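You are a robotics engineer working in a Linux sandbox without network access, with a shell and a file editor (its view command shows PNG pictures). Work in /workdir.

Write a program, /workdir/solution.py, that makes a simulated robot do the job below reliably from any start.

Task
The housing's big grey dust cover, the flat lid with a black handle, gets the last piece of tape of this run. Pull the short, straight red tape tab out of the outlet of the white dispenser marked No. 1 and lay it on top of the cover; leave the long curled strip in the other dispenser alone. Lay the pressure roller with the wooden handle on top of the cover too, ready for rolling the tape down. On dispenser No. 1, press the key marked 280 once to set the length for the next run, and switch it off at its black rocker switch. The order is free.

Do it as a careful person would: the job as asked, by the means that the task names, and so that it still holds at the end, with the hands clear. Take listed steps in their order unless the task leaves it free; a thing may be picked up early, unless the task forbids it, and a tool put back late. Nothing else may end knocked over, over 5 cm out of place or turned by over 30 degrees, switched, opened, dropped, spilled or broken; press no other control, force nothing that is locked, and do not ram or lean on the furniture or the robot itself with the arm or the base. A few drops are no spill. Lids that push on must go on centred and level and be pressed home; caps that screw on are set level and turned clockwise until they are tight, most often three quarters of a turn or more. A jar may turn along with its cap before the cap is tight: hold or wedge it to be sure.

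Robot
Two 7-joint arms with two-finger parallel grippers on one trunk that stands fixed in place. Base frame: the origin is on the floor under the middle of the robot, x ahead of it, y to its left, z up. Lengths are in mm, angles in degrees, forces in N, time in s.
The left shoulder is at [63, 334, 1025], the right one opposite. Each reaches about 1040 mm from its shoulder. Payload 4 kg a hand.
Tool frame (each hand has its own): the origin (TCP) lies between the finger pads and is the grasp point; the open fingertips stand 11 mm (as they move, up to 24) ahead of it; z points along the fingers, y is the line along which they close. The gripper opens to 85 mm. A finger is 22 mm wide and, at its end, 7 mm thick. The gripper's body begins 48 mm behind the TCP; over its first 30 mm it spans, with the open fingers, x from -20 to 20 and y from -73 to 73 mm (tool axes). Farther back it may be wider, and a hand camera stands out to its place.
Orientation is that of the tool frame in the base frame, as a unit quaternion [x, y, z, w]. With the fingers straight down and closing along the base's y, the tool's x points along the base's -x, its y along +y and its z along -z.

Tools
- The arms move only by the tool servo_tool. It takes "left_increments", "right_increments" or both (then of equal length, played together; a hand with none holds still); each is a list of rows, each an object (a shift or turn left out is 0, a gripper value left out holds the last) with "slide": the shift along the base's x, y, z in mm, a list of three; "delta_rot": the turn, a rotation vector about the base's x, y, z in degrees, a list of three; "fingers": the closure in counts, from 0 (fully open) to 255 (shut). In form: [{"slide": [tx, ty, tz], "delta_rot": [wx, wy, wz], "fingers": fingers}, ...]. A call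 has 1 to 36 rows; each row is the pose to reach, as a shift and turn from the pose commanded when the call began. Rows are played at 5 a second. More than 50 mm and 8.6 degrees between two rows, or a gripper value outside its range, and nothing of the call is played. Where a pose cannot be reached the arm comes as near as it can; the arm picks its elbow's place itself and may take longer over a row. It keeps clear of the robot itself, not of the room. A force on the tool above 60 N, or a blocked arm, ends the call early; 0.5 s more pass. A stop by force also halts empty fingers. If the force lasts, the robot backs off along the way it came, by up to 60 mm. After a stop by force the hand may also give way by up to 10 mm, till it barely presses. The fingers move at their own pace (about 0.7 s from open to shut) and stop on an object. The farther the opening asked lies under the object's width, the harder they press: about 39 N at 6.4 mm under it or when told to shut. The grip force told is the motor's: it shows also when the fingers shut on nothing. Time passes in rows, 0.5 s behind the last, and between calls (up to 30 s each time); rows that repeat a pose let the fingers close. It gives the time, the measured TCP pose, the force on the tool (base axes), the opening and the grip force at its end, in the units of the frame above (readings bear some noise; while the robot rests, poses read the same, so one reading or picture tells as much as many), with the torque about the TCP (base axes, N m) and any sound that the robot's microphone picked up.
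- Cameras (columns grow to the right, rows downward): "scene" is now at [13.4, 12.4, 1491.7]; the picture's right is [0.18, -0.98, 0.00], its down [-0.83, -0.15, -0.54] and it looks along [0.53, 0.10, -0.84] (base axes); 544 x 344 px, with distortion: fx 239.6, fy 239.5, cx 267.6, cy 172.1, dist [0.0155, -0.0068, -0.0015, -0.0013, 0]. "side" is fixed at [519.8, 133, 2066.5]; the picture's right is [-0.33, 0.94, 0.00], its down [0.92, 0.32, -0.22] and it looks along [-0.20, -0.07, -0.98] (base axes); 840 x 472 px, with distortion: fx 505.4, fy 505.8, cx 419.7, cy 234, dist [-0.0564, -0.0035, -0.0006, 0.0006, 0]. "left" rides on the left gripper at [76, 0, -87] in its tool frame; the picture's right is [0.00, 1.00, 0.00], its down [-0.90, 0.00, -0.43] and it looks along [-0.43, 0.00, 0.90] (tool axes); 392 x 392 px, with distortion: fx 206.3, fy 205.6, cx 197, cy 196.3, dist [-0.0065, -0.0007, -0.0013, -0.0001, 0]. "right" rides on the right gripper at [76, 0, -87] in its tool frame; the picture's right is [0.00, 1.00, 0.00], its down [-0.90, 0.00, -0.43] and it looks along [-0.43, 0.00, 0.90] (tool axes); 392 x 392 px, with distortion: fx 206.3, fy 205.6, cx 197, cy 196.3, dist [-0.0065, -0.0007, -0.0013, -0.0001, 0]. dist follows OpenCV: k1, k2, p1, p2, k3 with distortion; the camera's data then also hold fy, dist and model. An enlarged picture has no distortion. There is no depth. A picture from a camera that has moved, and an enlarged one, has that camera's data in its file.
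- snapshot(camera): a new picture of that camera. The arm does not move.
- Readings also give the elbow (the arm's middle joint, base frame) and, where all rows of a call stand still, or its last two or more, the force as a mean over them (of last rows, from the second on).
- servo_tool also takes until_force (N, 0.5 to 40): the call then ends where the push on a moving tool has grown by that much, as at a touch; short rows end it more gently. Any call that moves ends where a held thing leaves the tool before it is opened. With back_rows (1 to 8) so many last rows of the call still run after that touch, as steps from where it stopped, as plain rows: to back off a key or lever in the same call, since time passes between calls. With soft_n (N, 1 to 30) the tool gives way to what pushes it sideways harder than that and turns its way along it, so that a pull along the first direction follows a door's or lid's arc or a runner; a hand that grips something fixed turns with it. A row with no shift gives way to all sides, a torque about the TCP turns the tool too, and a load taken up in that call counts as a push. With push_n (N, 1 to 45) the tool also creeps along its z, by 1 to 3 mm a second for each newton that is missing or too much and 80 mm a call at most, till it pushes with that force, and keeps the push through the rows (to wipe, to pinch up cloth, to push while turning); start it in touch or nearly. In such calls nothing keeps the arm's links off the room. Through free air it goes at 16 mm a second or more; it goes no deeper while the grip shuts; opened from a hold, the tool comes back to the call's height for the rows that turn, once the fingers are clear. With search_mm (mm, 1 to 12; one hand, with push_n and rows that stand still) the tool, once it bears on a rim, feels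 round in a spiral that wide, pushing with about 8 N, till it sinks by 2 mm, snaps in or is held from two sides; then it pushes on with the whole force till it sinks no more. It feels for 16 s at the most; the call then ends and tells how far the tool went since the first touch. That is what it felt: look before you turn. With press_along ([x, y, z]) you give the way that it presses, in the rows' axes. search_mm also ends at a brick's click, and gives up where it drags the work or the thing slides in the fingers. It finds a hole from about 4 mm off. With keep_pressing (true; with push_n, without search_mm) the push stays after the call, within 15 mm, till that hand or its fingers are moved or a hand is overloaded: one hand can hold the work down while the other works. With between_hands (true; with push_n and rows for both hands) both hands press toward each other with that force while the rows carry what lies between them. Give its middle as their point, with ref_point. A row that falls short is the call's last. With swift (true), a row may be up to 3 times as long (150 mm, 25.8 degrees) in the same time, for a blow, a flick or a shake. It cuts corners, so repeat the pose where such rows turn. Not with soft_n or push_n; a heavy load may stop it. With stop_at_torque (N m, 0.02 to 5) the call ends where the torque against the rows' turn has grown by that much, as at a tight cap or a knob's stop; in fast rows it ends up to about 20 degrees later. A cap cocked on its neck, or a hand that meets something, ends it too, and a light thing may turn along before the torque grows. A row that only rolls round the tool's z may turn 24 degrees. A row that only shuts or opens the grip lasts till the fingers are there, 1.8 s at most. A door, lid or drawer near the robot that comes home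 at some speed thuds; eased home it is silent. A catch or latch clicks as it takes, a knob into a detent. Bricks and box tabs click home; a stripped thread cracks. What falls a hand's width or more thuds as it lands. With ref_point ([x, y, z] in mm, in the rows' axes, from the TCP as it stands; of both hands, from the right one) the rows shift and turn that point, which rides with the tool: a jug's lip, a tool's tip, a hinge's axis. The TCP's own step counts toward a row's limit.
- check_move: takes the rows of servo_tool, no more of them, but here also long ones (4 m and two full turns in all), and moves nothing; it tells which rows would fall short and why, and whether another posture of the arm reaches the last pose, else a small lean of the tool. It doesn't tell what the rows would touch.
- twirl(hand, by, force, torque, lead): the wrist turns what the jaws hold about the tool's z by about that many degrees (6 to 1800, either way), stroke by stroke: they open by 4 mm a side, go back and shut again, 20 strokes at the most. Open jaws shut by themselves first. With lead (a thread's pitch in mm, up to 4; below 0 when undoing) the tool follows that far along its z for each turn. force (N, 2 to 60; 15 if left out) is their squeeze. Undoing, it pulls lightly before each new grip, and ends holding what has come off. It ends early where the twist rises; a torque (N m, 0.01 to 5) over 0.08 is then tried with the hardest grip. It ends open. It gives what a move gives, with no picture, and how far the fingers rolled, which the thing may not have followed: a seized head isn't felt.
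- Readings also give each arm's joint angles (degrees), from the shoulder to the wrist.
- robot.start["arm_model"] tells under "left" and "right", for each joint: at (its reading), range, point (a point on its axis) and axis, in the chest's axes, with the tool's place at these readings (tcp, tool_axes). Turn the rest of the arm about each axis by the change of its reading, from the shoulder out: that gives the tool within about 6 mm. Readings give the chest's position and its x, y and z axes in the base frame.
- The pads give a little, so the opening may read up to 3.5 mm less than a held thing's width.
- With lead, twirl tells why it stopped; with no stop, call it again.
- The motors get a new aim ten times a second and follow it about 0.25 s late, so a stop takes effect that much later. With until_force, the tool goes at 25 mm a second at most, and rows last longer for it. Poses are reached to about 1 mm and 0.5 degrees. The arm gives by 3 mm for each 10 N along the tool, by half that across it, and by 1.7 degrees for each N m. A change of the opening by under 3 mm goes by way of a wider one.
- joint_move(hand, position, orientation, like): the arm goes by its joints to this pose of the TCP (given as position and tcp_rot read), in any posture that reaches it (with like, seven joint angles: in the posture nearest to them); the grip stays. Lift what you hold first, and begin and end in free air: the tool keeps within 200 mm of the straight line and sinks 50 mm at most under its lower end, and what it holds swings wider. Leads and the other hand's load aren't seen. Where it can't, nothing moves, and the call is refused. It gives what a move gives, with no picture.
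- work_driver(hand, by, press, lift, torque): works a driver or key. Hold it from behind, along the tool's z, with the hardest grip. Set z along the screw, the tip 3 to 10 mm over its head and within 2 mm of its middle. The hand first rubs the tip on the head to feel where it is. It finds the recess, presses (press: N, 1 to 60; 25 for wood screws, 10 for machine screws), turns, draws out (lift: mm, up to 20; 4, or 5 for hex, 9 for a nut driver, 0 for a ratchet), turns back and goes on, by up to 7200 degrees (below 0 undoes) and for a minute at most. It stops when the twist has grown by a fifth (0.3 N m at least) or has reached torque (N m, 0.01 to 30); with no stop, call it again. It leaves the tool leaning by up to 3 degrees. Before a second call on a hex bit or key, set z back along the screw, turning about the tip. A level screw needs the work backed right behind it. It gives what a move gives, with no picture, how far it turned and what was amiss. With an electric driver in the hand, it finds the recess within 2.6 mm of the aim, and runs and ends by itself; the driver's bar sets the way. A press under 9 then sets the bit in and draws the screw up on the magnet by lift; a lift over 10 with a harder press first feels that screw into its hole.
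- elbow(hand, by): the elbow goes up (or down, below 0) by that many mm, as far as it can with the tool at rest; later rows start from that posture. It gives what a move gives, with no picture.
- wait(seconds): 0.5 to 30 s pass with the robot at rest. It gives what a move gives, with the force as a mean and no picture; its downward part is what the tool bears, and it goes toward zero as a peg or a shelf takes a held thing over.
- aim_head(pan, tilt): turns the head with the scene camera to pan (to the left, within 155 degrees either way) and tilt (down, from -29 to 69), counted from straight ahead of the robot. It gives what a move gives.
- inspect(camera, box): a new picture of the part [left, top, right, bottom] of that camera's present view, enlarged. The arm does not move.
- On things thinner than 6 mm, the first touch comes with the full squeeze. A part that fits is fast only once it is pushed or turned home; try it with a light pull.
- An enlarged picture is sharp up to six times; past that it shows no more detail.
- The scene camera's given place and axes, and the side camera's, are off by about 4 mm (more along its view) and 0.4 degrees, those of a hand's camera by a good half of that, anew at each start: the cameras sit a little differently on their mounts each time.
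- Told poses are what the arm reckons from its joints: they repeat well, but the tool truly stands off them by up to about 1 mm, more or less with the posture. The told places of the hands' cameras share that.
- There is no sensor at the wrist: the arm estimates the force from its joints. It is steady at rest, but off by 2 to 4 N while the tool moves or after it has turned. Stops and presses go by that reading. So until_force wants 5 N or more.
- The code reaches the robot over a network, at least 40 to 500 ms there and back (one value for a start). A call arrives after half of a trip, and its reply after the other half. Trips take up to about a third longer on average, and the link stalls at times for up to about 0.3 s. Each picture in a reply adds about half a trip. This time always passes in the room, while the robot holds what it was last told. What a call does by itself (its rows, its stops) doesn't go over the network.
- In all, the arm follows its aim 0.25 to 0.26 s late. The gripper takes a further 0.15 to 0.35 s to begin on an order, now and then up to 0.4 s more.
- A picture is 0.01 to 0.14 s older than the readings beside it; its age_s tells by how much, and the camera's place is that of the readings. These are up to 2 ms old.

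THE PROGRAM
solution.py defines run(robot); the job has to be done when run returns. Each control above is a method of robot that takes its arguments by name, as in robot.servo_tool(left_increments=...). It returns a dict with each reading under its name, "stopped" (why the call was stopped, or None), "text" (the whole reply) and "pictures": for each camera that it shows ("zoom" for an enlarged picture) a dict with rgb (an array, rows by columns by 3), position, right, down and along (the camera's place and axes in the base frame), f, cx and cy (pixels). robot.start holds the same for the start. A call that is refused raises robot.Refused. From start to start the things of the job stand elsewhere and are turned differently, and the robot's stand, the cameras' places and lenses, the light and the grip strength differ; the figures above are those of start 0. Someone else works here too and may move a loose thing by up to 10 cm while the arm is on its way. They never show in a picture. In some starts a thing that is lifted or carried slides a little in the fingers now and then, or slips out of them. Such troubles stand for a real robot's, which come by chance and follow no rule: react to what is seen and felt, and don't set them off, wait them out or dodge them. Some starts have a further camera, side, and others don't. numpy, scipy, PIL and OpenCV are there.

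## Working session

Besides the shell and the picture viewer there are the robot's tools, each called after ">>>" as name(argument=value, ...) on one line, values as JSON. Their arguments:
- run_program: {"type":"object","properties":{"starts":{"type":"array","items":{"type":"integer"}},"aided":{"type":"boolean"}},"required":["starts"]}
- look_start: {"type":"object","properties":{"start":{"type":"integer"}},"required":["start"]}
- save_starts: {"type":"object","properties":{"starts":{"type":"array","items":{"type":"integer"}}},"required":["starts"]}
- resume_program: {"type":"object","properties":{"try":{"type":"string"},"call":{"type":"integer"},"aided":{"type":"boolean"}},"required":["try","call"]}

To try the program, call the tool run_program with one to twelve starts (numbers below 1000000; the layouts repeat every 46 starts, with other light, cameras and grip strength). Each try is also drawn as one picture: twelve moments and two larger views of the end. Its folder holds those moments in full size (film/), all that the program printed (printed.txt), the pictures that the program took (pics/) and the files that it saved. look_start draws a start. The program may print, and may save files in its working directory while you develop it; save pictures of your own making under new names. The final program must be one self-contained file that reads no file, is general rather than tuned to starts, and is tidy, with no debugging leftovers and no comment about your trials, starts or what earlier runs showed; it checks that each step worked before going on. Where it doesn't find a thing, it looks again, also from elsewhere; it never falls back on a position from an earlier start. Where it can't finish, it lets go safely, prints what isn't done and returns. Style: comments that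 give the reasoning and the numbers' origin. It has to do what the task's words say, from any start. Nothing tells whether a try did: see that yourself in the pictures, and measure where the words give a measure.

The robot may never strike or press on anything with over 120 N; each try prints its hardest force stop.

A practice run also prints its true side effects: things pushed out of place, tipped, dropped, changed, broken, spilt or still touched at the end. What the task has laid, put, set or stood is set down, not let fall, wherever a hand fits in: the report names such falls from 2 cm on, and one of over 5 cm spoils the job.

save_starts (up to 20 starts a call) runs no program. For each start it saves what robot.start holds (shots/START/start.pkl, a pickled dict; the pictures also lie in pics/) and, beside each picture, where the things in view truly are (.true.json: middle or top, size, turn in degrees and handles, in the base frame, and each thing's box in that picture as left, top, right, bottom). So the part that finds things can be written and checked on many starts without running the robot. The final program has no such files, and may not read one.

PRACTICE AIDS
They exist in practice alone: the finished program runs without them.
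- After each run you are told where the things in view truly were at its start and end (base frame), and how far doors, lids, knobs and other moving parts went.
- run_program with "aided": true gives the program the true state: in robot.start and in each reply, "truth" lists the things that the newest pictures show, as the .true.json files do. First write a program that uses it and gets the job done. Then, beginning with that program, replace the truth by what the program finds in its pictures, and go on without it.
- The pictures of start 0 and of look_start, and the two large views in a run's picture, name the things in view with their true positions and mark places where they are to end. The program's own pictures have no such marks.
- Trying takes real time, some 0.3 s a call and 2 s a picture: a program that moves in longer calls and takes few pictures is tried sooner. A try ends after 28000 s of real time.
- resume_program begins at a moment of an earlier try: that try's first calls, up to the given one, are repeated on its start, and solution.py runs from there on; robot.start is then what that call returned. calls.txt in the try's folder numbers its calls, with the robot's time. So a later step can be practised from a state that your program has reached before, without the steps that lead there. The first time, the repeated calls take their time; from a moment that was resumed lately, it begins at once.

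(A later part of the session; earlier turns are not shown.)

>>> run_program(starts=[934,980,941,942], aided=false)

```text
start 934: the program ran to its end; ended at 191 s after 116 calls; force stops 0; side effects: none; picture: runs/040_start934/film.png
truly, at the start (base frame, mm): tape tab middle [411.0, -209.0, 859.0], its own corners [[380.0, -203.0, 856.0], [383.0, -223.0, 856.0], [442.0, -215.0, 860.0], [439.0, -195.0, 860.0]], 100% lying open; dust cover middle [620.0, 350.0, 806.0], turned -90.0 degrees; pressure roller middle [500.0, -59.0, 789.0], turned 178.0 degrees; first dispenser short length key middle [525.0, -252.0, 936.0], slid to -0.0 (shut 0.0, open 2.0); first dispenser power switch middle [462.0, -261.0, 939.0], turned to 7.0 degrees (shut -7.0, open 7.0); first dispenser roller knob middle [458.0, -203.0, 946.0], turned to 70.0 degrees (shut -70.0, open 70.0); first dispenser feed key middle [487.0, -257.0, 936.0], slid to -0.0 (shut 0.0, open 2.0); first dispenser tab length key middle [506.0, -255.0, 936.0], slid to -0.0 (shut 0.0, open 2.0); second dispenser roller knob middle [476.0, -343.0, 946.0], turned to 70.0 degrees (shut -70.0, open 70.0); first dispenser long length key middle [544.0, -250.0, 936.0], slid to -0.0 (shut 0.0, open 2.0); first dispenser mode switch middle [598.0, -243.0, 939.0], turned to -7.0 degrees (shut -7.0, open 7.0); second dispenser power switch middle [480.0, -401.0, 939.0], turned to 7.0 degrees (shut -7.0, open 7.0); second dispenser feed key middle [505.0, -397.0, 936.0], slid to -0.0 (shut 0.0, open 2.0); second dispenser tab length key middle [524.0, -395.0, 936.0], slid to -0.0 (shut 0.0, open 2.0); second dispenser short length key middle [543.0, -392.0, 936.0], slid to -0.0 (shut 0.0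, open 2.0); first dispenser reel hub middle [615.0, -188.0, 910.0], turned to 0.0 degrees (shut 0.0, open 360.0)
truly, at the end (base frame, mm): tape tab middle [527.0, 238.0, 783.0], its own corners [[497.0, 248.0, 783.0], [497.0, 228.0, 783.0], [557.0, 228.0, 783.0], [557.0, 248.0, 783.0]], 100% lying open; dust cover middle [620.0, 350.0, 806.0], turned -90.0 degrees; pressure roller middle [605.0, 120.0, 796.0], turned -154.0 degrees; first dispenser short length key middle [525.0, -252.0, 936.0], slid to -0.0 (shut 0.0, open 2.0); first dispenser power switch middle [462.0, -261.0, 939.0], turned to -7.0 degrees (shut -7.0, open 7.0); second dispenser power switch middle [480.0, -401.0, 939.0], turned to 7.0 degrees (shut -7.0, open 7.0); second dispenser roller knob middle [476.0, -343.0, 946.0], turned to 70.0 degrees (shut -70.0, open 70.0); second dispenser feed key middle [505.0, -397.0, 936.0], slid to -0.0 (shut 0.0, open 2.0); second dispenser tab length key middle [524.0, -395.0, 936.0], slid to -0.0 (shut 0.0, open 2.0); second dispenser short length key middle [543.0, -392.0, 936.0], slid to -0.0 (shut 0.0, open 2.0); first dispenser feed key middle [487.0, -257.0, 936.0], slid to -0.0 (shut 0.0, open 2.0); second dispenser long length key middle [562.0, -390.0, 936.0], slid to -0.0 (shut 0.0, open 2.0); first dispenser roller knob middle [458.0, -203.0, 946.0], turned to 70.0 degrees (shut -70.0, open 70.0); first dispenser tab length key middle [506.0, -255.0, 936.0], slid to -0.0 (shut 0.0, open 2.0); first dispenser long length key middle [544.0, -250.0, 936.0], slid to -0.0 (shut 0.0, open 2.0); second dispenser mode switch middle [616.0, -383.0, 939.0], turned to -7.0 degrees (shut -7.0, open 7.0)
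truly, parts that move: first dispenser short length key slides from 0 (shut) to 2 (open) mm: -0 at the start, -0 to -0 on the way, -0 at the end; first dispenser power switch turns from -7 (shut) to 7 (open) degrees: 7 at the start, -7 to 7 on the way, -7 at the end; first dispenser roller knob turns from -70 (shut) to 70 (open) degrees: 70 at the start, 70 to 70 on the way, 70 at the end; first dispenser feed key slides from 0 (shut) to 2 (open) mm: -0 at the start, -0 to -0 on the way, -0 at the end; first dispenser tab length key slides from 0 (shut) to 2 (open) mm: -0 at the start, -0 to -0 on the way, -0 at the end; second dispenser roller knob turns from -70 (shut) to 70 (open) degrees: 70 at the start, 70 to 70 on the way, 70 at the end; first dispenser long length key slides from 0 (shut) to 2 (open) mm: -0 at the start, -0 to -0 on the way, -0 at the end; first dispenser mode switch turns from -7 (shut) to 7 (open) degrees: -7 at the start, -7 to -7 on the way, -7 at the end
All done.

start 980: the program ran to its end; ended at 215 s after 116 calls; force stops 0; side effects: none; picture: runs/040_start980/film.png
truly, at the start (base frame, mm): tape tab middle [411.0, -209.0, 859.0], its own corners [[380.0, -203.0, 856.0], [383.0, -223.0, 856.0], [442.0, -215.0, 860.0], [439.0, -195.0, 860.0]], 100% lying open; dust cover middle [620.0, 350.0, 806.0], turned -90.0 degrees; pressure roller middle [500.0, -59.0, 789.0], turned 178.0 degrees; first dispenser short length key middle [525.0, -252.0, 936.0], slid to -0.0 (shut 0.0, open 2.0); first dispenser power switch middle [462.0, -261.0, 939.0], turned to 7.0 degrees (shut -7.0, open 7.0); first dispenser roller knob middle [458.0, -203.0, 946.0], turned to 70.0 degrees (shut -70.0, open 70.0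); first dispenser feed key middle [487.0, -257.0, 936.0], slid to -0.0 (shut 0.0, open 2.0); second dispenser roller knob middle [476.0, -343.0, 946.0], turned to 70.0 degrees (shut -70.0, open 70.0); first dispenser tab length key middle [506.0, -255.0, 936.0], slid to -0.0 (shut 0.0, open 2.0); first dispenser long length key middle [544.0, -250.0, 936.0], slid to -0.0 (shut 0.0, open 2.0); second dispenser power switch middle [480.0, -401.0, 939.0], turned to 7.0 degrees (shut -7.0, open 7.0); second dispenser feed key middle [505.0, -397.0, 936.0], slid to -0.0 (shut 0.0, open 2.0); second dispenser tab length key middle [524.0, -395.0, 936.0], slid to -0.0 (shut 0.0, open 2.0); first dispenser mode switch middle [598.0, -243.0, 939.0], turned to -7.0 degrees (shut -7.0, open 7.0); second dispenser short length key middle [543.0, -392.0, 936.0], slid to -0.0 (shut 0.0, open 2.0); second dispenser long length key middle [562.0, -390.0, 936.0], slid to -0.0 (shut 0.0, open 2.0)
truly, at the end (base frame, mm): tape tab middle [535.0, 233.0, 783.0], its own corners [[505.0, 243.0, 783.0], [505.0, 223.0, 783.0], [565.0, 224.0, 783.0], [564.0, 244.0, 783.0]], 100% lying open; dust cover middle [620.0, 350.0, 806.0], turned -90.0 degrees; pressure roller middle [612.0, 115.0, 796.0], turned -155.0 degrees; first dispenser short length key middle [525.0, -252.0, 936.0], slid to -0.0 (shut 0.0, open 2.0); first dispenser power switch middle [462.0, -261.0, 939.0], turned to -7.0 degrees (shut -7.0, open 7.0); second dispenser power switch middle [480.0, -401.0, 939.0], turned to 7.0 degrees (shut -7.0, open 7.0); second dispenser roller knob middle [476.0, -343.0, 946.0], turned to 70.0 degrees (shut -70.0, open 70.0); second dispenser feed key middle [505.0, -397.0, 936.0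], slid to -0.0 (shut 0.0, open 2.0); second dispenser tab length key middle [524.0, -395.0, 936.0], slid to -0.0 (shut 0.0, open 2.0); second dispenser short length key middle [543.0, -392.0, 936.0], slid to -0.0 (shut 0.0, open 2.0); first dispenser feed key middle [487.0, -257.0, 936.0], slid to -0.0 (shut 0.0, open 2.0); second dispenser long length key middle [562.0, -390.0, 936.0], slid to -0.0 (shut 0.0, open 2.0); first dispenser roller knob middle [458.0, -203.0, 946.0], turned to 70.0 degrees (shut -70.0, open 70.0); first dispenser tab length key middle [506.0, -255.0, 936.0], slid to -0.0 (shut 0.0, open 2.0); first dispenser long length key middle [544.0, -250.0, 936.0], slid to -0.0 (shut 0.0, open 2.0); second dispenser mode switch middle [616.0, -383.0, 939.0], turned to -7.0 degrees (shut -7.0, open 7.0)
truly, parts that move: first dispenser short length key slides from 0 (shut) to 2 (open) mm: -0 at the start, -0 to -0 on the way, -0 at the end; first dispenser power switch turns from -7 (shut) to 7 (open) degrees: 7 at the start, -7 to 7 on the way, -7 at the end; first dispenser roller knob turns from -70 (shut) to 70 (open) degrees: 70 at the start, 70 to 70 on the way, 70 at the end; first dispenser feed key slides from 0 (shut) to 2 (open) mm: -0 at the start, -0 to -0 on the way, -0 at the end; second dispenser roller knob turns from -70 (shut) to 70 (open) degrees: 70 at the start, 70 to 70 on the way, 70 at the end; first dispenser tab length key slides from 0 (shut) to 2 (open) mm: -0 at the start, -0 to -0 on the way, -0 at the end; first dispenser long length key slides from 0 (shut) to 2 (open) mm: -0 at the start, -0 to -0 on the way, -0 at the end; second dispenser power switch turns from -7 (shut) to 7 (open) degrees: 7 at the start, 7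 to 7 on the way, 7 at the end
All done.

start 941: the program ran to its end; ended at 211 s after 116 calls; force stops 0; side effects: none; picture: runs/040_start941/film.png
truly, at the start (base frame, mm): tape tab middle [361.0, -209.0, 859.0], its own corners [[330.0, -203.0, 856.0], [333.0, -223.0, 856.0], [392.0, -215.0, 860.0], [389.0, -195.0, 860.0]], 100% lying open; dust cover middle [570.0, 350.0, 806.0], turned -90.0 degrees; pressure roller middle [447.0, -27.0, 789.0], turned -177.0 degrees; first dispenser short length key middle [475.0, -252.0, 936.0], slid to -0.0 (shut 0.0, open 2.0); first dispenser power switch middle [412.0, -261.0, 939.0], turned to 7.0 degrees (shut -7.0, open 7.0); first dispenser roller knob middle [408.0, -203.0, 946.0], turned to 70.0 degrees (shut -70.0, open 70.0); first dispenser feed key middle [437.0, -257.0, 936.0], slid to -0.0 (shut 0.0, open 2.0); first dispenser tab length key middle [456.0, -255.0, 936.0], slid to -0.0 (shut 0.0, open 2.0); second dispenser roller knob middle [426.0, -343.0, 946.0], turned to 70.0 degrees (shut -70.0, open 70.0); first dispenser long length key middle [494.0, -250.0, 936.0], slid to -0.0 (shut 0.0, open 2.0); first dispenser mode switch middle [548.0, -243.0, 939.0], turned to -7.0 degrees (shut -7.0, open 7.0); second dispenser power switch middle [430.0, -401.0, 939.0], turned to 7.0 degrees (shut -7.0, open 7.0); second dispenser feed key middle [455.0, -397.0, 936.0], slid to -0.0 (shut 0.0, open 2.0); second dispenser tab length key middle [474.0, -395.0, 936.0], slid to -0.0 (shut 0.0, open 2.0); second dispenser short length key middle [493.0, -392.0, 936.0], slid to -0.0 (shut 0.0, open 2.0); second dispenser long length key middle [512.0, -390.0, 936.0], slid to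 -0.0 (shut 0.0, open 2.0)
truly, at the end (base frame, mm): tape tab middle [481.0, 237.0, 783.0], its own corners [[452.0, 248.0, 783.0], [451.0, 228.0, 783.0], [509.0, 226.0, 783.0], [511.0, 246.0, 783.0]], 100% lying open; dust cover middle [570.0, 350.0, 806.0], turned -90.0 degrees; pressure roller middle [562.0, 122.0, 796.0], turned -154.0 degrees; first dispenser short length key middle [475.0, -252.0, 936.0], slid to -0.0 (shut 0.0, open 2.0); first dispenser power switch middle [412.0, -261.0, 939.0], turned to -7.0 degrees (shut -7.0, open 7.0); second dispenser power switch middle [430.0, -401.0, 939.0], turned to 7.0 degrees (shut -7.0, open 7.0); second dispenser roller knob middle [426.0, -343.0, 946.0], turned to 70.0 degrees (shut -70.0, open 70.0); second dispenser feed key middle [455.0, -397.0, 936.0], slid to -0.0 (shut 0.0, open 2.0); second dispenser tab length key middle [474.0, -395.0, 936.0], slid to -0.0 (shut 0.0, open 2.0); second dispenser short length key middle [493.0, -392.0, 936.0], slid to -0.0 (shut 0.0, open 2.0); second dispenser long length key middle [512.0, -390.0, 936.0], slid to -0.0 (shut 0.0, open 2.0); first dispenser feed key middle [437.0, -257.0, 936.0], slid to -0.0 (shut 0.0, open 2.0); first dispenser tab length key middle [456.0, -255.0, 936.0], slid to -0.0 (shut 0.0, open 2.0); first dispenser roller knob middle [408.0, -203.0, 946.0], turned to 70.0 degrees (shut -70.0, open 70.0); second dispenser mode switch middle [566.0, -383.0, 939.0], turned to -7.0 degrees (shut -7.0, open 7.0); first dispenser long length key middle [494.0, -250.0, 936.0], slid to -0.0 (shut 0.0, open 2.0)
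truly, parts that move: first dispenser short length key slides from 0 (shut) to 2 (open) mm: -0 at the start, -0 to -0 on the way, -0 at the end; first dispenser power switch turns from -7 (shut) to 7 (open) degrees: 7 at the start, -7 to 7 on the way, -7 at the end; first dispenser roller knob turns from -70 (shut) to 70 (open) degrees: 70 at the start, 70 to 70 on the way, 70 at the end; first dispenser feed key slides from 0 (shut) to 2 (open) mm: -0 at the start, -0 to -0 on the way, -0 at the end; first dispenser tab length key slides from 0 (shut) to 2 (open) mm: -0 at the start, -0 to -0 on the way, -0 at the end; second dispenser roller knob turns from -70 (shut) to 70 (open) degrees: 70 at the start, 70 to 70 on the way, 70 at the end; first dispenser long length key slides from 0 (shut) to 2 (open) mm: -0 at the start, -0 to -0 on the way, -0 at the end; first dispenser mode switch turns from -7 (shut) to 7 (open) degrees: -7 at the start, -7 to -7 on the way, -7 at the end
All done.

start 942: the program ran to its end; ended at 231 s after 116 calls; force stops 0; side effects: none; picture: runs/040_start942/film.png
truly, at the start (base frame, mm): tape tab middle [361.0, -259.0, 859.0], its own corners [[330.0, -253.0, 856.0], [333.0, -273.0, 856.0], [392.0, -265.0, 860.0], [389.0, -245.0, 860.0]], 100% lying open; dust cover middle [570.0, 300.0, 806.0], turned -90.0 degrees; pressure roller middle [450.0, -97.0, 789.0], turned -178.0 degrees; first dispenser short length key middle [475.0, -302.0, 936.0], slid to -0.0 (shut 0.0, open 2.0); first dispenser power switch middle [412.0, -311.0, 939.0], turned to 7.0 degrees (shut -7.0, open 7.0); first dispenser roller knob middle [408.0, -253.0, 946.0], turned to 70.0 degrees (shut -70.0, open 70.0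); first dispenser feed key middle [437.0, -307.0, 936.0], slid to -0.0 (shut 0.0, open 2.0); first dispenser tab length key middle [456.0, -305.0, 936.0], slid to -0.0 (shut 0.0, open 2.0); first dispenser long length key middle [494.0, -300.0, 936.0], slid to -0.0 (shut 0.0, open 2.0); second dispenser roller knob middle [426.0, -393.0, 946.0], turned to 70.0 degrees (shut -70.0, open 70.0); first dispenser mode switch middle [548.0, -293.0, 939.0], turned to -7.0 degrees (shut -7.0, open 7.0); first dispenser reel hub middle [565.0, -238.0, 910.0], turned to 0.0 degrees (shut 0.0, open 360.0); second dispenser power switch middle [430.0, -451.0, 939.0], turned to 7.0 degrees (shut -7.0, open 7.0); first tape dispenser middle [483.0, -259.0, 857.0], turned -82.0 degrees; second dispenser feed key middle [455.0, -447.0, 936.0], slid to -0.0 (shut 0.0, open 2.0); second dispenser tab length key middle [474.0, -445.0, 936.0], slid to -0.0 (shut 0.0, open 2.0)
truly, at the end (base frame, mm): tape tab middle [485.0, 196.0, 783.0], its own corners [[456.0, 205.0, 783.0], [456.0, 185.0, 783.0], [515.0, 186.0, 783.0], [514.0, 206.0, 783.0]], 100% lying open; dust cover middle [570.0, 300.0, 806.0], turned -90.0 degrees; pressure roller middle [561.0, 79.0, 796.0], turned -156.0 degrees; first dispenser short length key middle [475.0, -302.0, 936.0], slid to -0.0 (shut 0.0, open 2.0); first dispenser power switch middle [412.0, -311.0, 939.0], turned to -7.0 degrees (shut -7.0, open 7.0); second dispenser roller knob middle [426.0, -393.0, 946.0], turned to 70.0 degrees (shut -70.0, open 70.0); second dispenser power switch middle [430.0, -451.0, 939.0], turned to 7.0 degrees (shut -7.0, open 7.0); second dispenser feed key middle [455.0, -447.0, 936.0], slid to -0.0 (shut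 0.0, open 2.0); second dispenser tab length key middle [474.0, -445.0, 936.0], slid to -0.0 (shut 0.0, open 2.0); first dispenser feed key middle [437.0, -307.0, 936.0], slid to -0.0 (shut 0.0, open 2.0); second dispenser short length key middle [493.0, -442.0, 936.0], slid to -0.0 (shut 0.0, open 2.0); first dispenser roller knob middle [408.0, -253.0, 946.0], turned to 70.0 degrees (shut -70.0, open 70.0); first dispenser tab length key middle [456.0, -305.0, 936.0], slid to -0.0 (shut 0.0, open 2.0); second dispenser long length key middle [512.0, -440.0, 936.0], slid to -0.0 (shut 0.0, open 2.0); first dispenser long length key middle [494.0, -300.0, 936.0], slid to -0.0 (shut 0.0, open 2.0); second dispenser mode switch middle [566.0, -433.0, 939.0], turned to -7.0 degrees (shut -7.0, open 7.0)
truly, parts that move: first dispenser short length key slides from 0 (shut) to 2 (open) mm: -0 at the start, -0 to -0 on the way, -0 at the end; first dispenser power switch turns from -7 (shut) to 7 (open) degrees: 7 at the start, -7 to 7 on the way, -7 at the end; first dispenser roller knob turns from -70 (shut) to 70 (open) degrees: 70 at the start, 70 to 70 on the way, 70 at the end; first dispenser feed key slides from 0 (shut) to 2 (open) mm: -0 at the start, -0 to -0 on the way, -0 at the end; first dispenser tab length key slides from 0 (shut) to 2 (open) mm: -0 at the start, -0 to -0 on the way, -0 at the end; first dispenser long length key slides from 0 (shut) to 2 (open) mm: -0 at the start, -0 to -0 on the way, -0 at the end; second dispenser roller knob turns from -70 (shut) to 70 (open) degrees: 70 at the start, 70 to 70 on the way, 70 at the end; first dispenser mode switch turns from -7 (shut) to 7 (open) degrees: -7 at the start, -7 to -7 on the way, -7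 at the end
All done.
```

>>> run_program(starts=[1382,1385,1389,1390,1392,1395,1396,1397,1398,1399], aided=false)

```text
start 1382: the program ran to its end; ended at 238 s after 116 calls; force stops 0; side effects: none; picture: runs/041_start1382/film.png
truly, at the start (base frame, mm): tape tab middle [311.0, -209.0, 859.0], its own corners [[280.0, -203.0, 856.0], [283.0, -223.0, 856.0], [342.0, -215.0, 860.0], [339.0, -195.0, 860.0]], 100% lying open; dust cover middle [518.0, 412.0, 806.0], turned 92.0 degrees; pressure roller middle [432.0, -55.0, 793.0], turned 0.0 degrees; first dispenser short length key middle [425.0, -252.0, 936.0], slid to -0.0 (shut 0.0, open 2.0); first dispenser power switch middle [362.0, -261.0, 939.0], turned to 7.0 degrees (shut -7.0, open 7.0); first dispenser roller knob middle [358.0, -203.0, 946.0], turned to 70.0 degrees (shut -70.0, open 70.0); first dispenser feed key middle [387.0, -257.0, 936.0], slid to -0.0 (shut 0.0, open 2.0); first dispenser tab length key middle [406.0, -255.0, 936.0], slid to -0.0 (shut 0.0, open 2.0); first dispenser long length key middle [444.0, -250.0, 936.0], slid to -0.0 (shut 0.0, open 2.0); first dispenser mode switch middle [498.0, -243.0, 939.0], turned to -7.0 degrees (shut -7.0, open 7.0); second dispenser roller knob middle [376.0, -343.0, 946.0], turned to 70.0 degrees (shut -70.0, open 70.0); first dispenser reel hub middle [515.0, -188.0, 910.0], turned to 0.0 degrees (shut 0.0, open 360.0); first tape dispenser middle [433.0, -209.0, 857.0], turned -82.0 degrees; second dispenser power switch middle [380.0, -401.0, 939.0], turned to 7.0 degrees (shut -7.0, open 7.0); second dispenser feed key middle [405.0, -397.0, 936.0], slid to -0.0 (shut 0.0, open 2.0); second dispenser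 tab length key middle [424.0, -395.0, 936.0], slid to -0.0 (shut 0.0, open 2.0)
truly, at the end (base frame, mm): tape tab middle [434.0, 302.0, 784.0], its own corners [[404.0, 312.0, 784.0], [404.0, 292.0, 783.0], [464.0, 293.0, 784.0], [463.0, 312.0, 784.0]], 100% lying open; dust cover middle [518.0, 412.0, 806.0], turned 92.0 degrees; pressure roller middle [511.0, 184.0, 796.0], turned 27.0 degrees; first dispenser short length key middle [425.0, -252.0, 936.0], slid to -0.0 (shut 0.0, open 2.0); first dispenser power switch middle [362.0, -261.0, 939.0], turned to -7.0 degrees (shut -7.0, open 7.0); second dispenser power switch middle [380.0, -401.0, 939.0], turned to 7.0 degrees (shut -7.0, open 7.0); second dispenser roller knob middle [376.0, -343.0, 946.0], turned to 70.0 degrees (shut -70.0, open 70.0); second dispenser feed key middle [405.0, -397.0, 936.0], slid to -0.0 (shut 0.0, open 2.0); second dispenser tab length key middle [424.0, -395.0, 936.0], slid to -0.0 (shut 0.0, open 2.0); second dispenser short length key middle [443.0, -392.0, 936.0], slid to -0.0 (shut 0.0, open 2.0); second dispenser long length key middle [462.0, -390.0, 936.0], slid to -0.0 (shut 0.0, open 2.0); first dispenser feed key middle [387.0, -257.0, 936.0], slid to -0.0 (shut 0.0, open 2.0); first dispenser tab length key middle [406.0, -255.0, 936.0], slid to -0.0 (shut 0.0, open 2.0); second dispenser mode switch middle [516.0, -383.0, 939.0], turned to -7.0 degrees (shut -7.0, open 7.0); first dispenser long length key middle [444.0, -250.0, 936.0], slid to -0.0 (shut 0.0, open 2.0); first dispenser roller knob middle [358.0, -203.0, 946.0], turned to 70.0 degrees (shut -70.0, open 70.0)
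truly, parts that move: first dispenser short length key slides from 0 (shut) to 2 (open) mm: -0 at the start, -0 to -0 on the way, -0 at the end; first dispenser power switch turns from -7 (shut) to 7 (open) degrees: 7 at the start, -7 to 7 on the way, -7 at the end; first dispenser roller knob turns from -70 (shut) to 70 (open) degrees: 70 at the start, 70 to 70 on the way, 70 at the end; first dispenser feed key slides from 0 (shut) to 2 (open) mm: -0 at the start, -0 to -0 on the way, -0 at the end; first dispenser tab length key slides from 0 (shut) to 2 (open) mm: -0 at the start, -0 to -0 on the way, -0 at the end; first dispenser long length key slides from 0 (shut) to 2 (open) mm: -0 at the start, -0 to -0 on the way, -0 at the end; first dispenser mode switch turns from -7 (shut) to 7 (open) degrees: -7 at the start, -7 to -7 on the way, -7 at the end; second dispenser roller knob turns from -70 (shut) to 70 (open) degrees: 70 at the start, 70 to 70 on the way, 70 at the end
All done.

start 1385: the program ran to its end; ended at 218 s after 116 calls; force stops 0; side effects: none; picture: runs/041_start1385/film.png
truly, at the start (base frame, mm): tape tab middle [361.0, -209.0, 859.0], its own corners [[330.0, -203.0, 856.0], [333.0, -223.0, 856.0], [392.0, -215.0, 860.0], [389.0, -195.0, 860.0]], 100% lying open; dust cover middle [533.0, 409.0, 806.0], turned 91.0 degrees; pressure roller middle [482.0, -55.0, 793.0], turned 0.0 degrees; first dispenser short length key middle [475.0, -252.0, 936.0], slid to -0.0 (shut 0.0, open 2.0); first dispenser power switch middle [412.0, -261.0, 939.0], turned to 7.0 degrees (shut -7.0, open 7.0); first dispenser roller knob middle [408.0, -203.0, 946.0], turned to 70.0 degrees (shut -70.0, open 70.0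); first dispenser feed key middle [437.0, -257.0, 936.0], slid to -0.0 (shut 0.0, open 2.0); first dispenser tab length key middle [456.0, -255.0, 936.0], slid to -0.0 (shut 0.0, open 2.0); first dispenser long length key middle [494.0, -250.0, 936.0], slid to -0.0 (shut 0.0, open 2.0); second dispenser roller knob middle [426.0, -343.0, 946.0], turned to 70.0 degrees (shut -70.0, open 70.0); first dispenser mode switch middle [548.0, -243.0, 939.0], turned to -7.0 degrees (shut -7.0, open 7.0); second dispenser power switch middle [430.0, -401.0, 939.0], turned to 7.0 degrees (shut -7.0, open 7.0); second dispenser feed key middle [455.0, -397.0, 936.0], slid to -0.0 (shut 0.0, open 2.0); first dispenser reel hub middle [565.0, -188.0, 910.0], turned to 0.0 degrees (shut 0.0, open 360.0); second dispenser tab length key middle [474.0, -395.0, 936.0], slid to -0.0 (shut 0.0, open 2.0); second dispenser short length key middle [493.0, -392.0, 936.0], slid to -0.0 (shut 0.0, open 2.0)
truly, at the end (base frame, mm): tape tab middle [446.0, 295.0, 784.0], its own corners [[416.0, 303.0, 784.0], [417.0, 283.0, 783.0], [476.0, 287.0, 784.0], [475.0, 307.0, 784.0]], 100% lying open; dust cover middle [533.0, 409.0, 806.0], turned 91.0 degrees; pressure roller middle [526.0, 177.0, 796.0], turned 28.0 degrees; first dispenser short length key middle [475.0, -252.0, 936.0], slid to -0.0 (shut 0.0, open 2.0); first dispenser power switch middle [412.0, -261.0, 939.0], turned to -7.0 degrees (shut -7.0, open 7.0); second dispenser power switch middle [430.0, -401.0, 939.0], turned to 7.0 degrees (shut -7.0, open 7.0); second dispenser roller knob middle [426.0, -343.0, 946.0], turned to 70.0 degrees (shut -70.0, open 70.0); second dispenser feed key middle [455.0, -397.0, 936.0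], slid to -0.0 (shut 0.0, open 2.0); second dispenser tab length key middle [474.0, -395.0, 936.0], slid to -0.0 (shut 0.0, open 2.0); second dispenser short length key middle [493.0, -392.0, 936.0], slid to -0.0 (shut 0.0, open 2.0); second dispenser long length key middle [512.0, -390.0, 936.0], slid to -0.0 (shut 0.0, open 2.0); first dispenser feed key middle [437.0, -257.0, 936.0], slid to -0.0 (shut 0.0, open 2.0); first dispenser tab length key middle [456.0, -255.0, 936.0], slid to -0.0 (shut 0.0, open 2.0); first dispenser roller knob middle [408.0, -203.0, 946.0], turned to 70.0 degrees (shut -70.0, open 70.0); second dispenser mode switch middle [566.0, -383.0, 939.0], turned to -7.0 degrees (shut -7.0, open 7.0); first dispenser long length key middle [494.0, -250.0, 936.0], slid to -0.0 (shut 0.0, open 2.0)
truly, parts that move: first dispenser short length key slides from 0 (shut) to 2 (open) mm: -0 at the start, -0 to -0 on the way, -0 at the end; first dispenser power switch turns from -7 (shut) to 7 (open) degrees: 7 at the start, -7 to 7 on the way, -7 at the end; first dispenser roller knob turns from -70 (shut) to 70 (open) degrees: 70 at the start, 70 to 70 on the way, 70 at the end; first dispenser feed key slides from 0 (shut) to 2 (open) mm: -0 at the start, -0 to -0 on the way, -0 at the end; first dispenser tab length key slides from 0 (shut) to 2 (open) mm: -0 at the start, -0 to -0 on the way, -0 at the end; first dispenser long length key slides from 0 (shut) to 2 (open) mm: -0 at the start, -0 to -0 on the way, -0 at the end; second dispenser roller knob turns from -70 (shut) to 70 (open) degrees: 70 at the start, 70 to 70 on the way, 70 at the end; first dispenser mode switch turns from -7 (shut) to 7 (open) degrees: -7 at the start, -7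 to -7 on the way, -7 at the end
All done.

start 1389: the program ran to its end; ended at 207 s after 116 calls; force stops 0; side effects: none; picture: runs/041_start1389/film.png
truly, at the start (base frame, mm): tape tab middle [361.0, -209.0, 859.0], its own corners [[330.0, -203.0, 856.0], [333.0, -223.0, 856.0], [392.0, -215.0, 860.0], [389.0, -195.0, 860.0]], 100% lying open; dust cover middle [570.0, 350.0, 806.0], turned -90.0 degrees; pressure roller middle [473.0, -64.0, 793.0], turned -1.0 degrees; first dispenser short length key middle [475.0, -252.0, 936.0], slid to -0.0 (shut 0.0, open 2.0); first dispenser power switch middle [412.0, -261.0, 939.0], turned to 7.0 degrees (shut -7.0, open 7.0); first dispenser roller knob middle [408.0, -203.0, 946.0], turned to 70.0 degrees (shut -70.0, open 70.0); first dispenser feed key middle [437.0, -257.0, 936.0], slid to -0.0 (shut 0.0, open 2.0); second dispenser roller knob middle [426.0, -343.0, 946.0], turned to 70.0 degrees (shut -70.0, open 70.0); first dispenser tab length key middle [456.0, -255.0, 936.0], slid to -0.0 (shut 0.0, open 2.0); first dispenser long length key middle [494.0, -250.0, 936.0], slid to -0.0 (shut 0.0, open 2.0); second dispenser power switch middle [430.0, -401.0, 939.0], turned to 7.0 degrees (shut -7.0, open 7.0); second dispenser feed key middle [455.0, -397.0, 936.0], slid to -0.0 (shut 0.0, open 2.0); first dispenser mode switch middle [548.0, -243.0, 939.0], turned to -7.0 degrees (shut -7.0, open 7.0); second dispenser tab length key middle [474.0, -395.0, 936.0], slid to -0.0 (shut 0.0, open 2.0); second dispenser short length key middle [493.0, -392.0, 936.0], slid to -0.0 (shut 0.0, open 2.0); second dispenser long length key middle [512.0, -390.0, 936.0], slid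 to -0.0 (shut 0.0, open 2.0)
truly, at the end (base frame, mm): tape tab middle [475.0, 235.0, 783.0], its own corners [[445.0, 245.0, 783.0], [445.0, 225.0, 783.0], [504.0, 226.0, 783.0], [504.0, 246.0, 783.0]], 100% lying open; dust cover middle [570.0, 350.0, 806.0], turned -90.0 degrees; pressure roller middle [551.0, 114.0, 796.0], turned 25.0 degrees; first dispenser short length key middle [475.0, -252.0, 936.0], slid to -0.0 (shut 0.0, open 2.0); first dispenser power switch middle [412.0, -261.0, 939.0], turned to -7.0 degrees (shut -7.0, open 7.0); second dispenser power switch middle [430.0, -401.0, 939.0], turned to 7.0 degrees (shut -7.0, open 7.0); second dispenser roller knob middle [426.0, -343.0, 946.0], turned to 70.0 degrees (shut -70.0, open 70.0); second dispenser feed key middle [455.0, -397.0, 936.0], slid to -0.0 (shut 0.0, open 2.0); second dispenser tab length key middle [474.0, -395.0, 936.0], slid to -0.0 (shut 0.0, open 2.0); second dispenser short length key middle [493.0, -392.0, 936.0], slid to -0.0 (shut 0.0, open 2.0); second dispenser long length key middle [512.0, -390.0, 936.0], slid to -0.0 (shut 0.0, open 2.0); first dispenser feed key middle [437.0, -257.0, 936.0], slid to -0.0 (shut 0.0, open 2.0); first dispenser tab length key middle [456.0, -255.0, 936.0], slid to -0.0 (shut 0.0, open 2.0); first dispenser roller knob middle [408.0, -203.0, 946.0], turned to 70.0 degrees (shut -70.0, open 70.0); second dispenser mode switch middle [566.0, -383.0, 939.0], turned to -7.0 degrees (shut -7.0, open 7.0); first dispenser long length key middle [494.0, -250.0, 936.0], slid to -0.0 (shut 0.0, open 2.0)
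truly, parts that move: first dispenser short length key slides from 0 (shut) to 2 (open) mm: -0 at the start, -0 to -0 on the way, -0 at the end; first dispenser power switch turns from -7 (shut) to 7 (open) degrees: 7 at the start, -7 to 7 on the way, -7 at the end; first dispenser roller knob turns from -70 (shut) to 70 (open) degrees: 70 at the start, 70 to 70 on the way, 70 at the end; first dispenser feed key slides from 0 (shut) to 2 (open) mm: -0 at the start, -0 to -0 on the way, -0 at the end; second dispenser roller knob turns from -70 (shut) to 70 (open) degrees: 70 at the start, 70 to 70 on the way, 70 at the end; first dispenser tab length key slides from 0 (shut) to 2 (open) mm: -0 at the start, -0 to -0 on the way, -0 at the end; first dispenser long length key slides from 0 (shut) to 2 (open) mm: -0 at the start, -0 to -0 on the way, -0 at the end; second dispenser power switch turns from -7 (shut) to 7 (open) degrees: 7 at the start, 7 to 7 on the way, 7 at the end
All done.

start 1390: the program ran to its end; ended at 232 s after 135 calls; force stops 0; side effects: none; picture: runs/041_start1390/film.png
truly, at the start (base frame, mm): tape tab middle [411.0, -209.0, 859.0], its own corners [[380.0, -203.0, 856.0], [383.0, -223.0, 856.0], [442.0, -215.0, 860.0], [439.0, -195.0, 860.0]], 100% lying open; dust cover middle [599.0, 393.0, 805.0], turned 96.0 degrees; pressure roller middle [532.0, -55.0, 793.0], turned 0.0 degrees; first dispenser short length key middle [525.0, -252.0, 936.0], slid to -0.0 (shut 0.0, open 2.0); first dispenser power switch middle [462.0, -261.0, 939.0], turned to 7.0 degrees (shut -7.0, open 7.0); first dispenser roller knob middle [458.0, -203.0, 946.0], turned to 70.0 degrees (shut -70.0, open 70.0);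 first dispenser feed key middle [487.0, -257.0, 936.0], slid to -0.0 (shut 0.0, open 2.0); first dispenser tab length key middle [506.0, -255.0, 936.0], slid to -0.0 (shut 0.0, open 2.0); second dispenser roller knob middle [476.0, -343.0, 946.0], turned to 70.0 degrees (shut -70.0, open 70.0); first dispenser long length key middle [544.0, -250.0, 936.0], slid to -0.0 (shut 0.0, open 2.0); second dispenser power switch middle [480.0, -401.0, 939.0], turned to 7.0 degrees (shut -7.0, open 7.0); first dispenser mode switch middle [598.0, -243.0, 939.0], turned to -7.0 degrees (shut -7.0, open 7.0); second dispenser feed key middle [505.0, -397.0, 936.0], slid to -0.0 (shut 0.0, open 2.0); second dispenser tab length key middle [524.0, -395.0, 936.0], slid to -0.0 (shut 0.0, open 2.0); second dispenser short length key middle [543.0, -392.0, 936.0], slid to -0.0 (shut 0.0, open 2.0); first dispenser reel hub middle [615.0, -188.0, 910.0], turned to 0.0 degrees (shut 0.0, open 360.0)
truly, at the end (base frame, mm): tape tab middle [519.0, 270.0, 783.0], its own corners [[489.0, 276.0, 783.0], [492.0, 256.0, 783.0], [549.0, 263.0, 783.0], [547.0, 283.0, 783.0]], 100% lying open; dust cover middle [599.0, 393.0, 805.0], turned 96.0 degrees; pressure roller middle [602.0, 158.0, 796.0], turned 31.0 degrees; first dispenser short length key middle [525.0, -252.0, 936.0], slid to -0.0 (shut 0.0, open 2.0); first dispenser power switch middle [462.0, -261.0, 939.0], turned to -7.0 degrees (shut -7.0, open 7.0); second dispenser power switch middle [480.0, -401.0, 939.0], turned to 7.0 degrees (shut -7.0, open 7.0); second dispenser roller knob middle [476.0, -343.0, 946.0], turned to 70.0 degrees (shut -70.0, open 70.0); second dispenser feed key middle [505.0, -397.0, 936.0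], slid to -0.0 (shut 0.0, open 2.0); second dispenser tab length key middle [524.0, -395.0, 936.0], slid to -0.0 (shut 0.0, open 2.0); second dispenser short length key middle [543.0, -392.0, 936.0], slid to -0.0 (shut 0.0, open 2.0); first dispenser feed key middle [487.0, -257.0, 936.0], slid to -0.0 (shut 0.0, open 2.0); second dispenser long length key middle [562.0, -390.0, 936.0], slid to -0.0 (shut 0.0, open 2.0); first dispenser roller knob middle [458.0, -203.0, 946.0], turned to 70.0 degrees (shut -70.0, open 70.0); first dispenser tab length key middle [506.0, -255.0, 936.0], slid to -0.0 (shut 0.0, open 2.0); first dispenser long length key middle [544.0, -250.0, 936.0], slid to -0.0 (shut 0.0, open 2.0); second dispenser mode switch middle [616.0, -383.0, 939.0], turned to -7.0 degrees (shut -7.0, open 7.0)
truly, parts that move: first dispenser short length key slides from 0 (shut) to 2 (open) mm: -0 at the start, -0 to -0 on the way, -0 at the end; first dispenser power switch turns from -7 (shut) to 7 (open) degrees: 7 at the start, -7 to 7 on the way, -7 at the end; first dispenser roller knob turns from -70 (shut) to 70 (open) degrees: 70 at the start, 70 to 70 on the way, 70 at the end; first dispenser feed key slides from 0 (shut) to 2 (open) mm: -0 at the start, -0 to -0 on the way, -0 at the end; first dispenser tab length key slides from 0 (shut) to 2 (open) mm: -0 at the start, -0 to -0 on the way, -0 at the end; second dispenser roller knob turns from -70 (shut) to 70 (open) degrees: 70 at the start, 70 to 70 on the way, 70 at the end; first dispenser long length key slides from 0 (shut) to 2 (open) mm: -0 at the start, -0 to -0 on the way, -0 at the end; second dispenser power switch turns from -7 (shut) to 7 (open) degrees: 7 at the start, 7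 to 7 on the way, 7 at the end
While trying to lay the roller on the cover: the left hand didn't get there (stopped in row 8 (left hand): the held thing left the tool; the commanded pose is now the measured one).
All done.

start 1392: the program ran to its end; ended at 217 s after 122 calls; force stops 0; side effects: none; picture: runs/041_start1392/film.png
truly, at the start (base frame, mm): tape tab middle [411.0, -159.0, 859.0], its own corners [[380.0, -153.0, 856.0], [383.0, -173.0, 856.0], [442.0, -165.0, 860.0], [439.0, -145.0, 860.0]], 100% lying open; dust cover middle [583.0, 458.0, 805.0], turned 97.0 degrees; pressure roller middle [532.0, -5.0, 793.0], turned 0.0 degrees; first dispenser short length key middle [525.0, -202.0, 936.0], slid to -0.0 (shut 0.0, open 2.0); first dispenser power switch middle [462.0, -211.0, 939.0], turned to 7.0 degrees (shut -7.0, open 7.0); first dispenser roller knob middle [458.0, -153.0, 946.0], turned to 70.0 degrees (shut -70.0, open 70.0); first dispenser feed key middle [487.0, -207.0, 936.0], slid to -0.0 (shut 0.0, open 2.0); first dispenser tab length key middle [506.0, -205.0, 936.0], slid to -0.0 (shut 0.0, open 2.0); second dispenser roller knob middle [476.0, -293.0, 946.0], turned to 70.0 degrees (shut -70.0, open 70.0); first dispenser long length key middle [544.0, -200.0, 936.0], slid to -0.0 (shut 0.0, open 2.0); second dispenser power switch middle [480.0, -351.0, 939.0], turned to 7.0 degrees (shut -7.0, open 7.0); second dispenser feed key middle [505.0, -347.0, 936.0], slid to -0.0 (shut 0.0, open 2.0); first dispenser mode switch middle [598.0, -193.0, 939.0], turned to -7.0 degrees (shut -7.0, open 7.0); second dispenser tab length key middle [524.0, -345.0, 936.0], slid to -0.0 (shut 0.0, open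 2.0); first tape dispenser middle [533.0, -159.0, 857.0], turned -82.0 degrees; first dispenser reel hub middle [615.0, -138.0, 910.0], turned to 0.0 degrees (shut 0.0, open 360.0)
truly, at the end (base frame, mm): tape tab middle [502.0, 336.0, 783.0], its own corners [[471.0, 341.0, 783.0], [475.0, 322.0, 783.0], [533.0, 331.0, 783.0], [530.0, 351.0, 783.0]], 100% lying open; dust cover middle [583.0, 458.0, 805.0], turned 97.0 degrees; pressure roller middle [600.0, 234.0, 796.0], turned -145.0 degrees; first dispenser short length key middle [525.0, -202.0, 936.0], slid to -0.0 (shut 0.0, open 2.0); first dispenser power switch middle [462.0, -211.0, 939.0], turned to -7.0 degrees (shut -7.0, open 7.0); second dispenser power switch middle [480.0, -351.0, 939.0], turned to 7.0 degrees (shut -7.0, open 7.0); second dispenser roller knob middle [476.0, -293.0, 946.0], turned to 70.0 degrees (shut -70.0, open 70.0); second dispenser feed key middle [505.0, -347.0, 936.0], slid to -0.0 (shut 0.0, open 2.0); second dispenser tab length key middle [524.0, -345.0, 936.0], slid to -0.0 (shut 0.0, open 2.0); second dispenser short length key middle [543.0, -342.0, 936.0], slid to -0.0 (shut 0.0, open 2.0); second dispenser long length key middle [562.0, -340.0, 936.0], slid to -0.0 (shut 0.0, open 2.0); first dispenser feed key middle [487.0, -207.0, 936.0], slid to -0.0 (shut 0.0, open 2.0); first dispenser tab length key middle [506.0, -205.0, 936.0], slid to -0.0 (shut 0.0, open 2.0); first dispenser roller knob middle [458.0, -153.0, 946.0], turned to 70.0 degrees (shut -70.0, open 70.0); second dispenser mode switch middle [616.0, -333.0, 939.0], turned to -7.0 degrees (shut -7.0, open 7.0); first dispenser long length key middle [544.0, -200.0, 936.0], slid to -0.0 (shut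 0.0, open 2.0)
truly, parts that move: first dispenser short length key slides from 0 (shut) to 2 (open) mm: -0 at the start, -0 to -0 on the way, -0 at the end; first dispenser power switch turns from -7 (shut) to 7 (open) degrees: 7 at the start, -7 to 7 on the way, -7 at the end; first dispenser roller knob turns from -70 (shut) to 70 (open) degrees: 70 at the start, 70 to 70 on the way, 70 at the end; first dispenser feed key slides from 0 (shut) to 2 (open) mm: -0 at the start, -0 to -0 on the way, -0 at the end; first dispenser tab length key slides from 0 (shut) to 2 (open) mm: -0 at the start, -0 to -0 on the way, -0 at the end; second dispenser roller knob turns from -70 (shut) to 70 (open) degrees: 70 at the start, 70 to 70 on the way, 70 at the end; first dispenser long length key slides from 0 (shut) to 2 (open) mm: -0 at the start, -0 to -0 on the way, -0 at the end; second dispenser power switch turns from -7 (shut) to 7 (open) degrees: 7 at the start, 7 to 7 on the way, 7 at the end
All done.

start 1395: the program ran to its end; ended at 245 s after 116 calls; force stops 0; side effects: none; picture: runs/041_start1395/film.png
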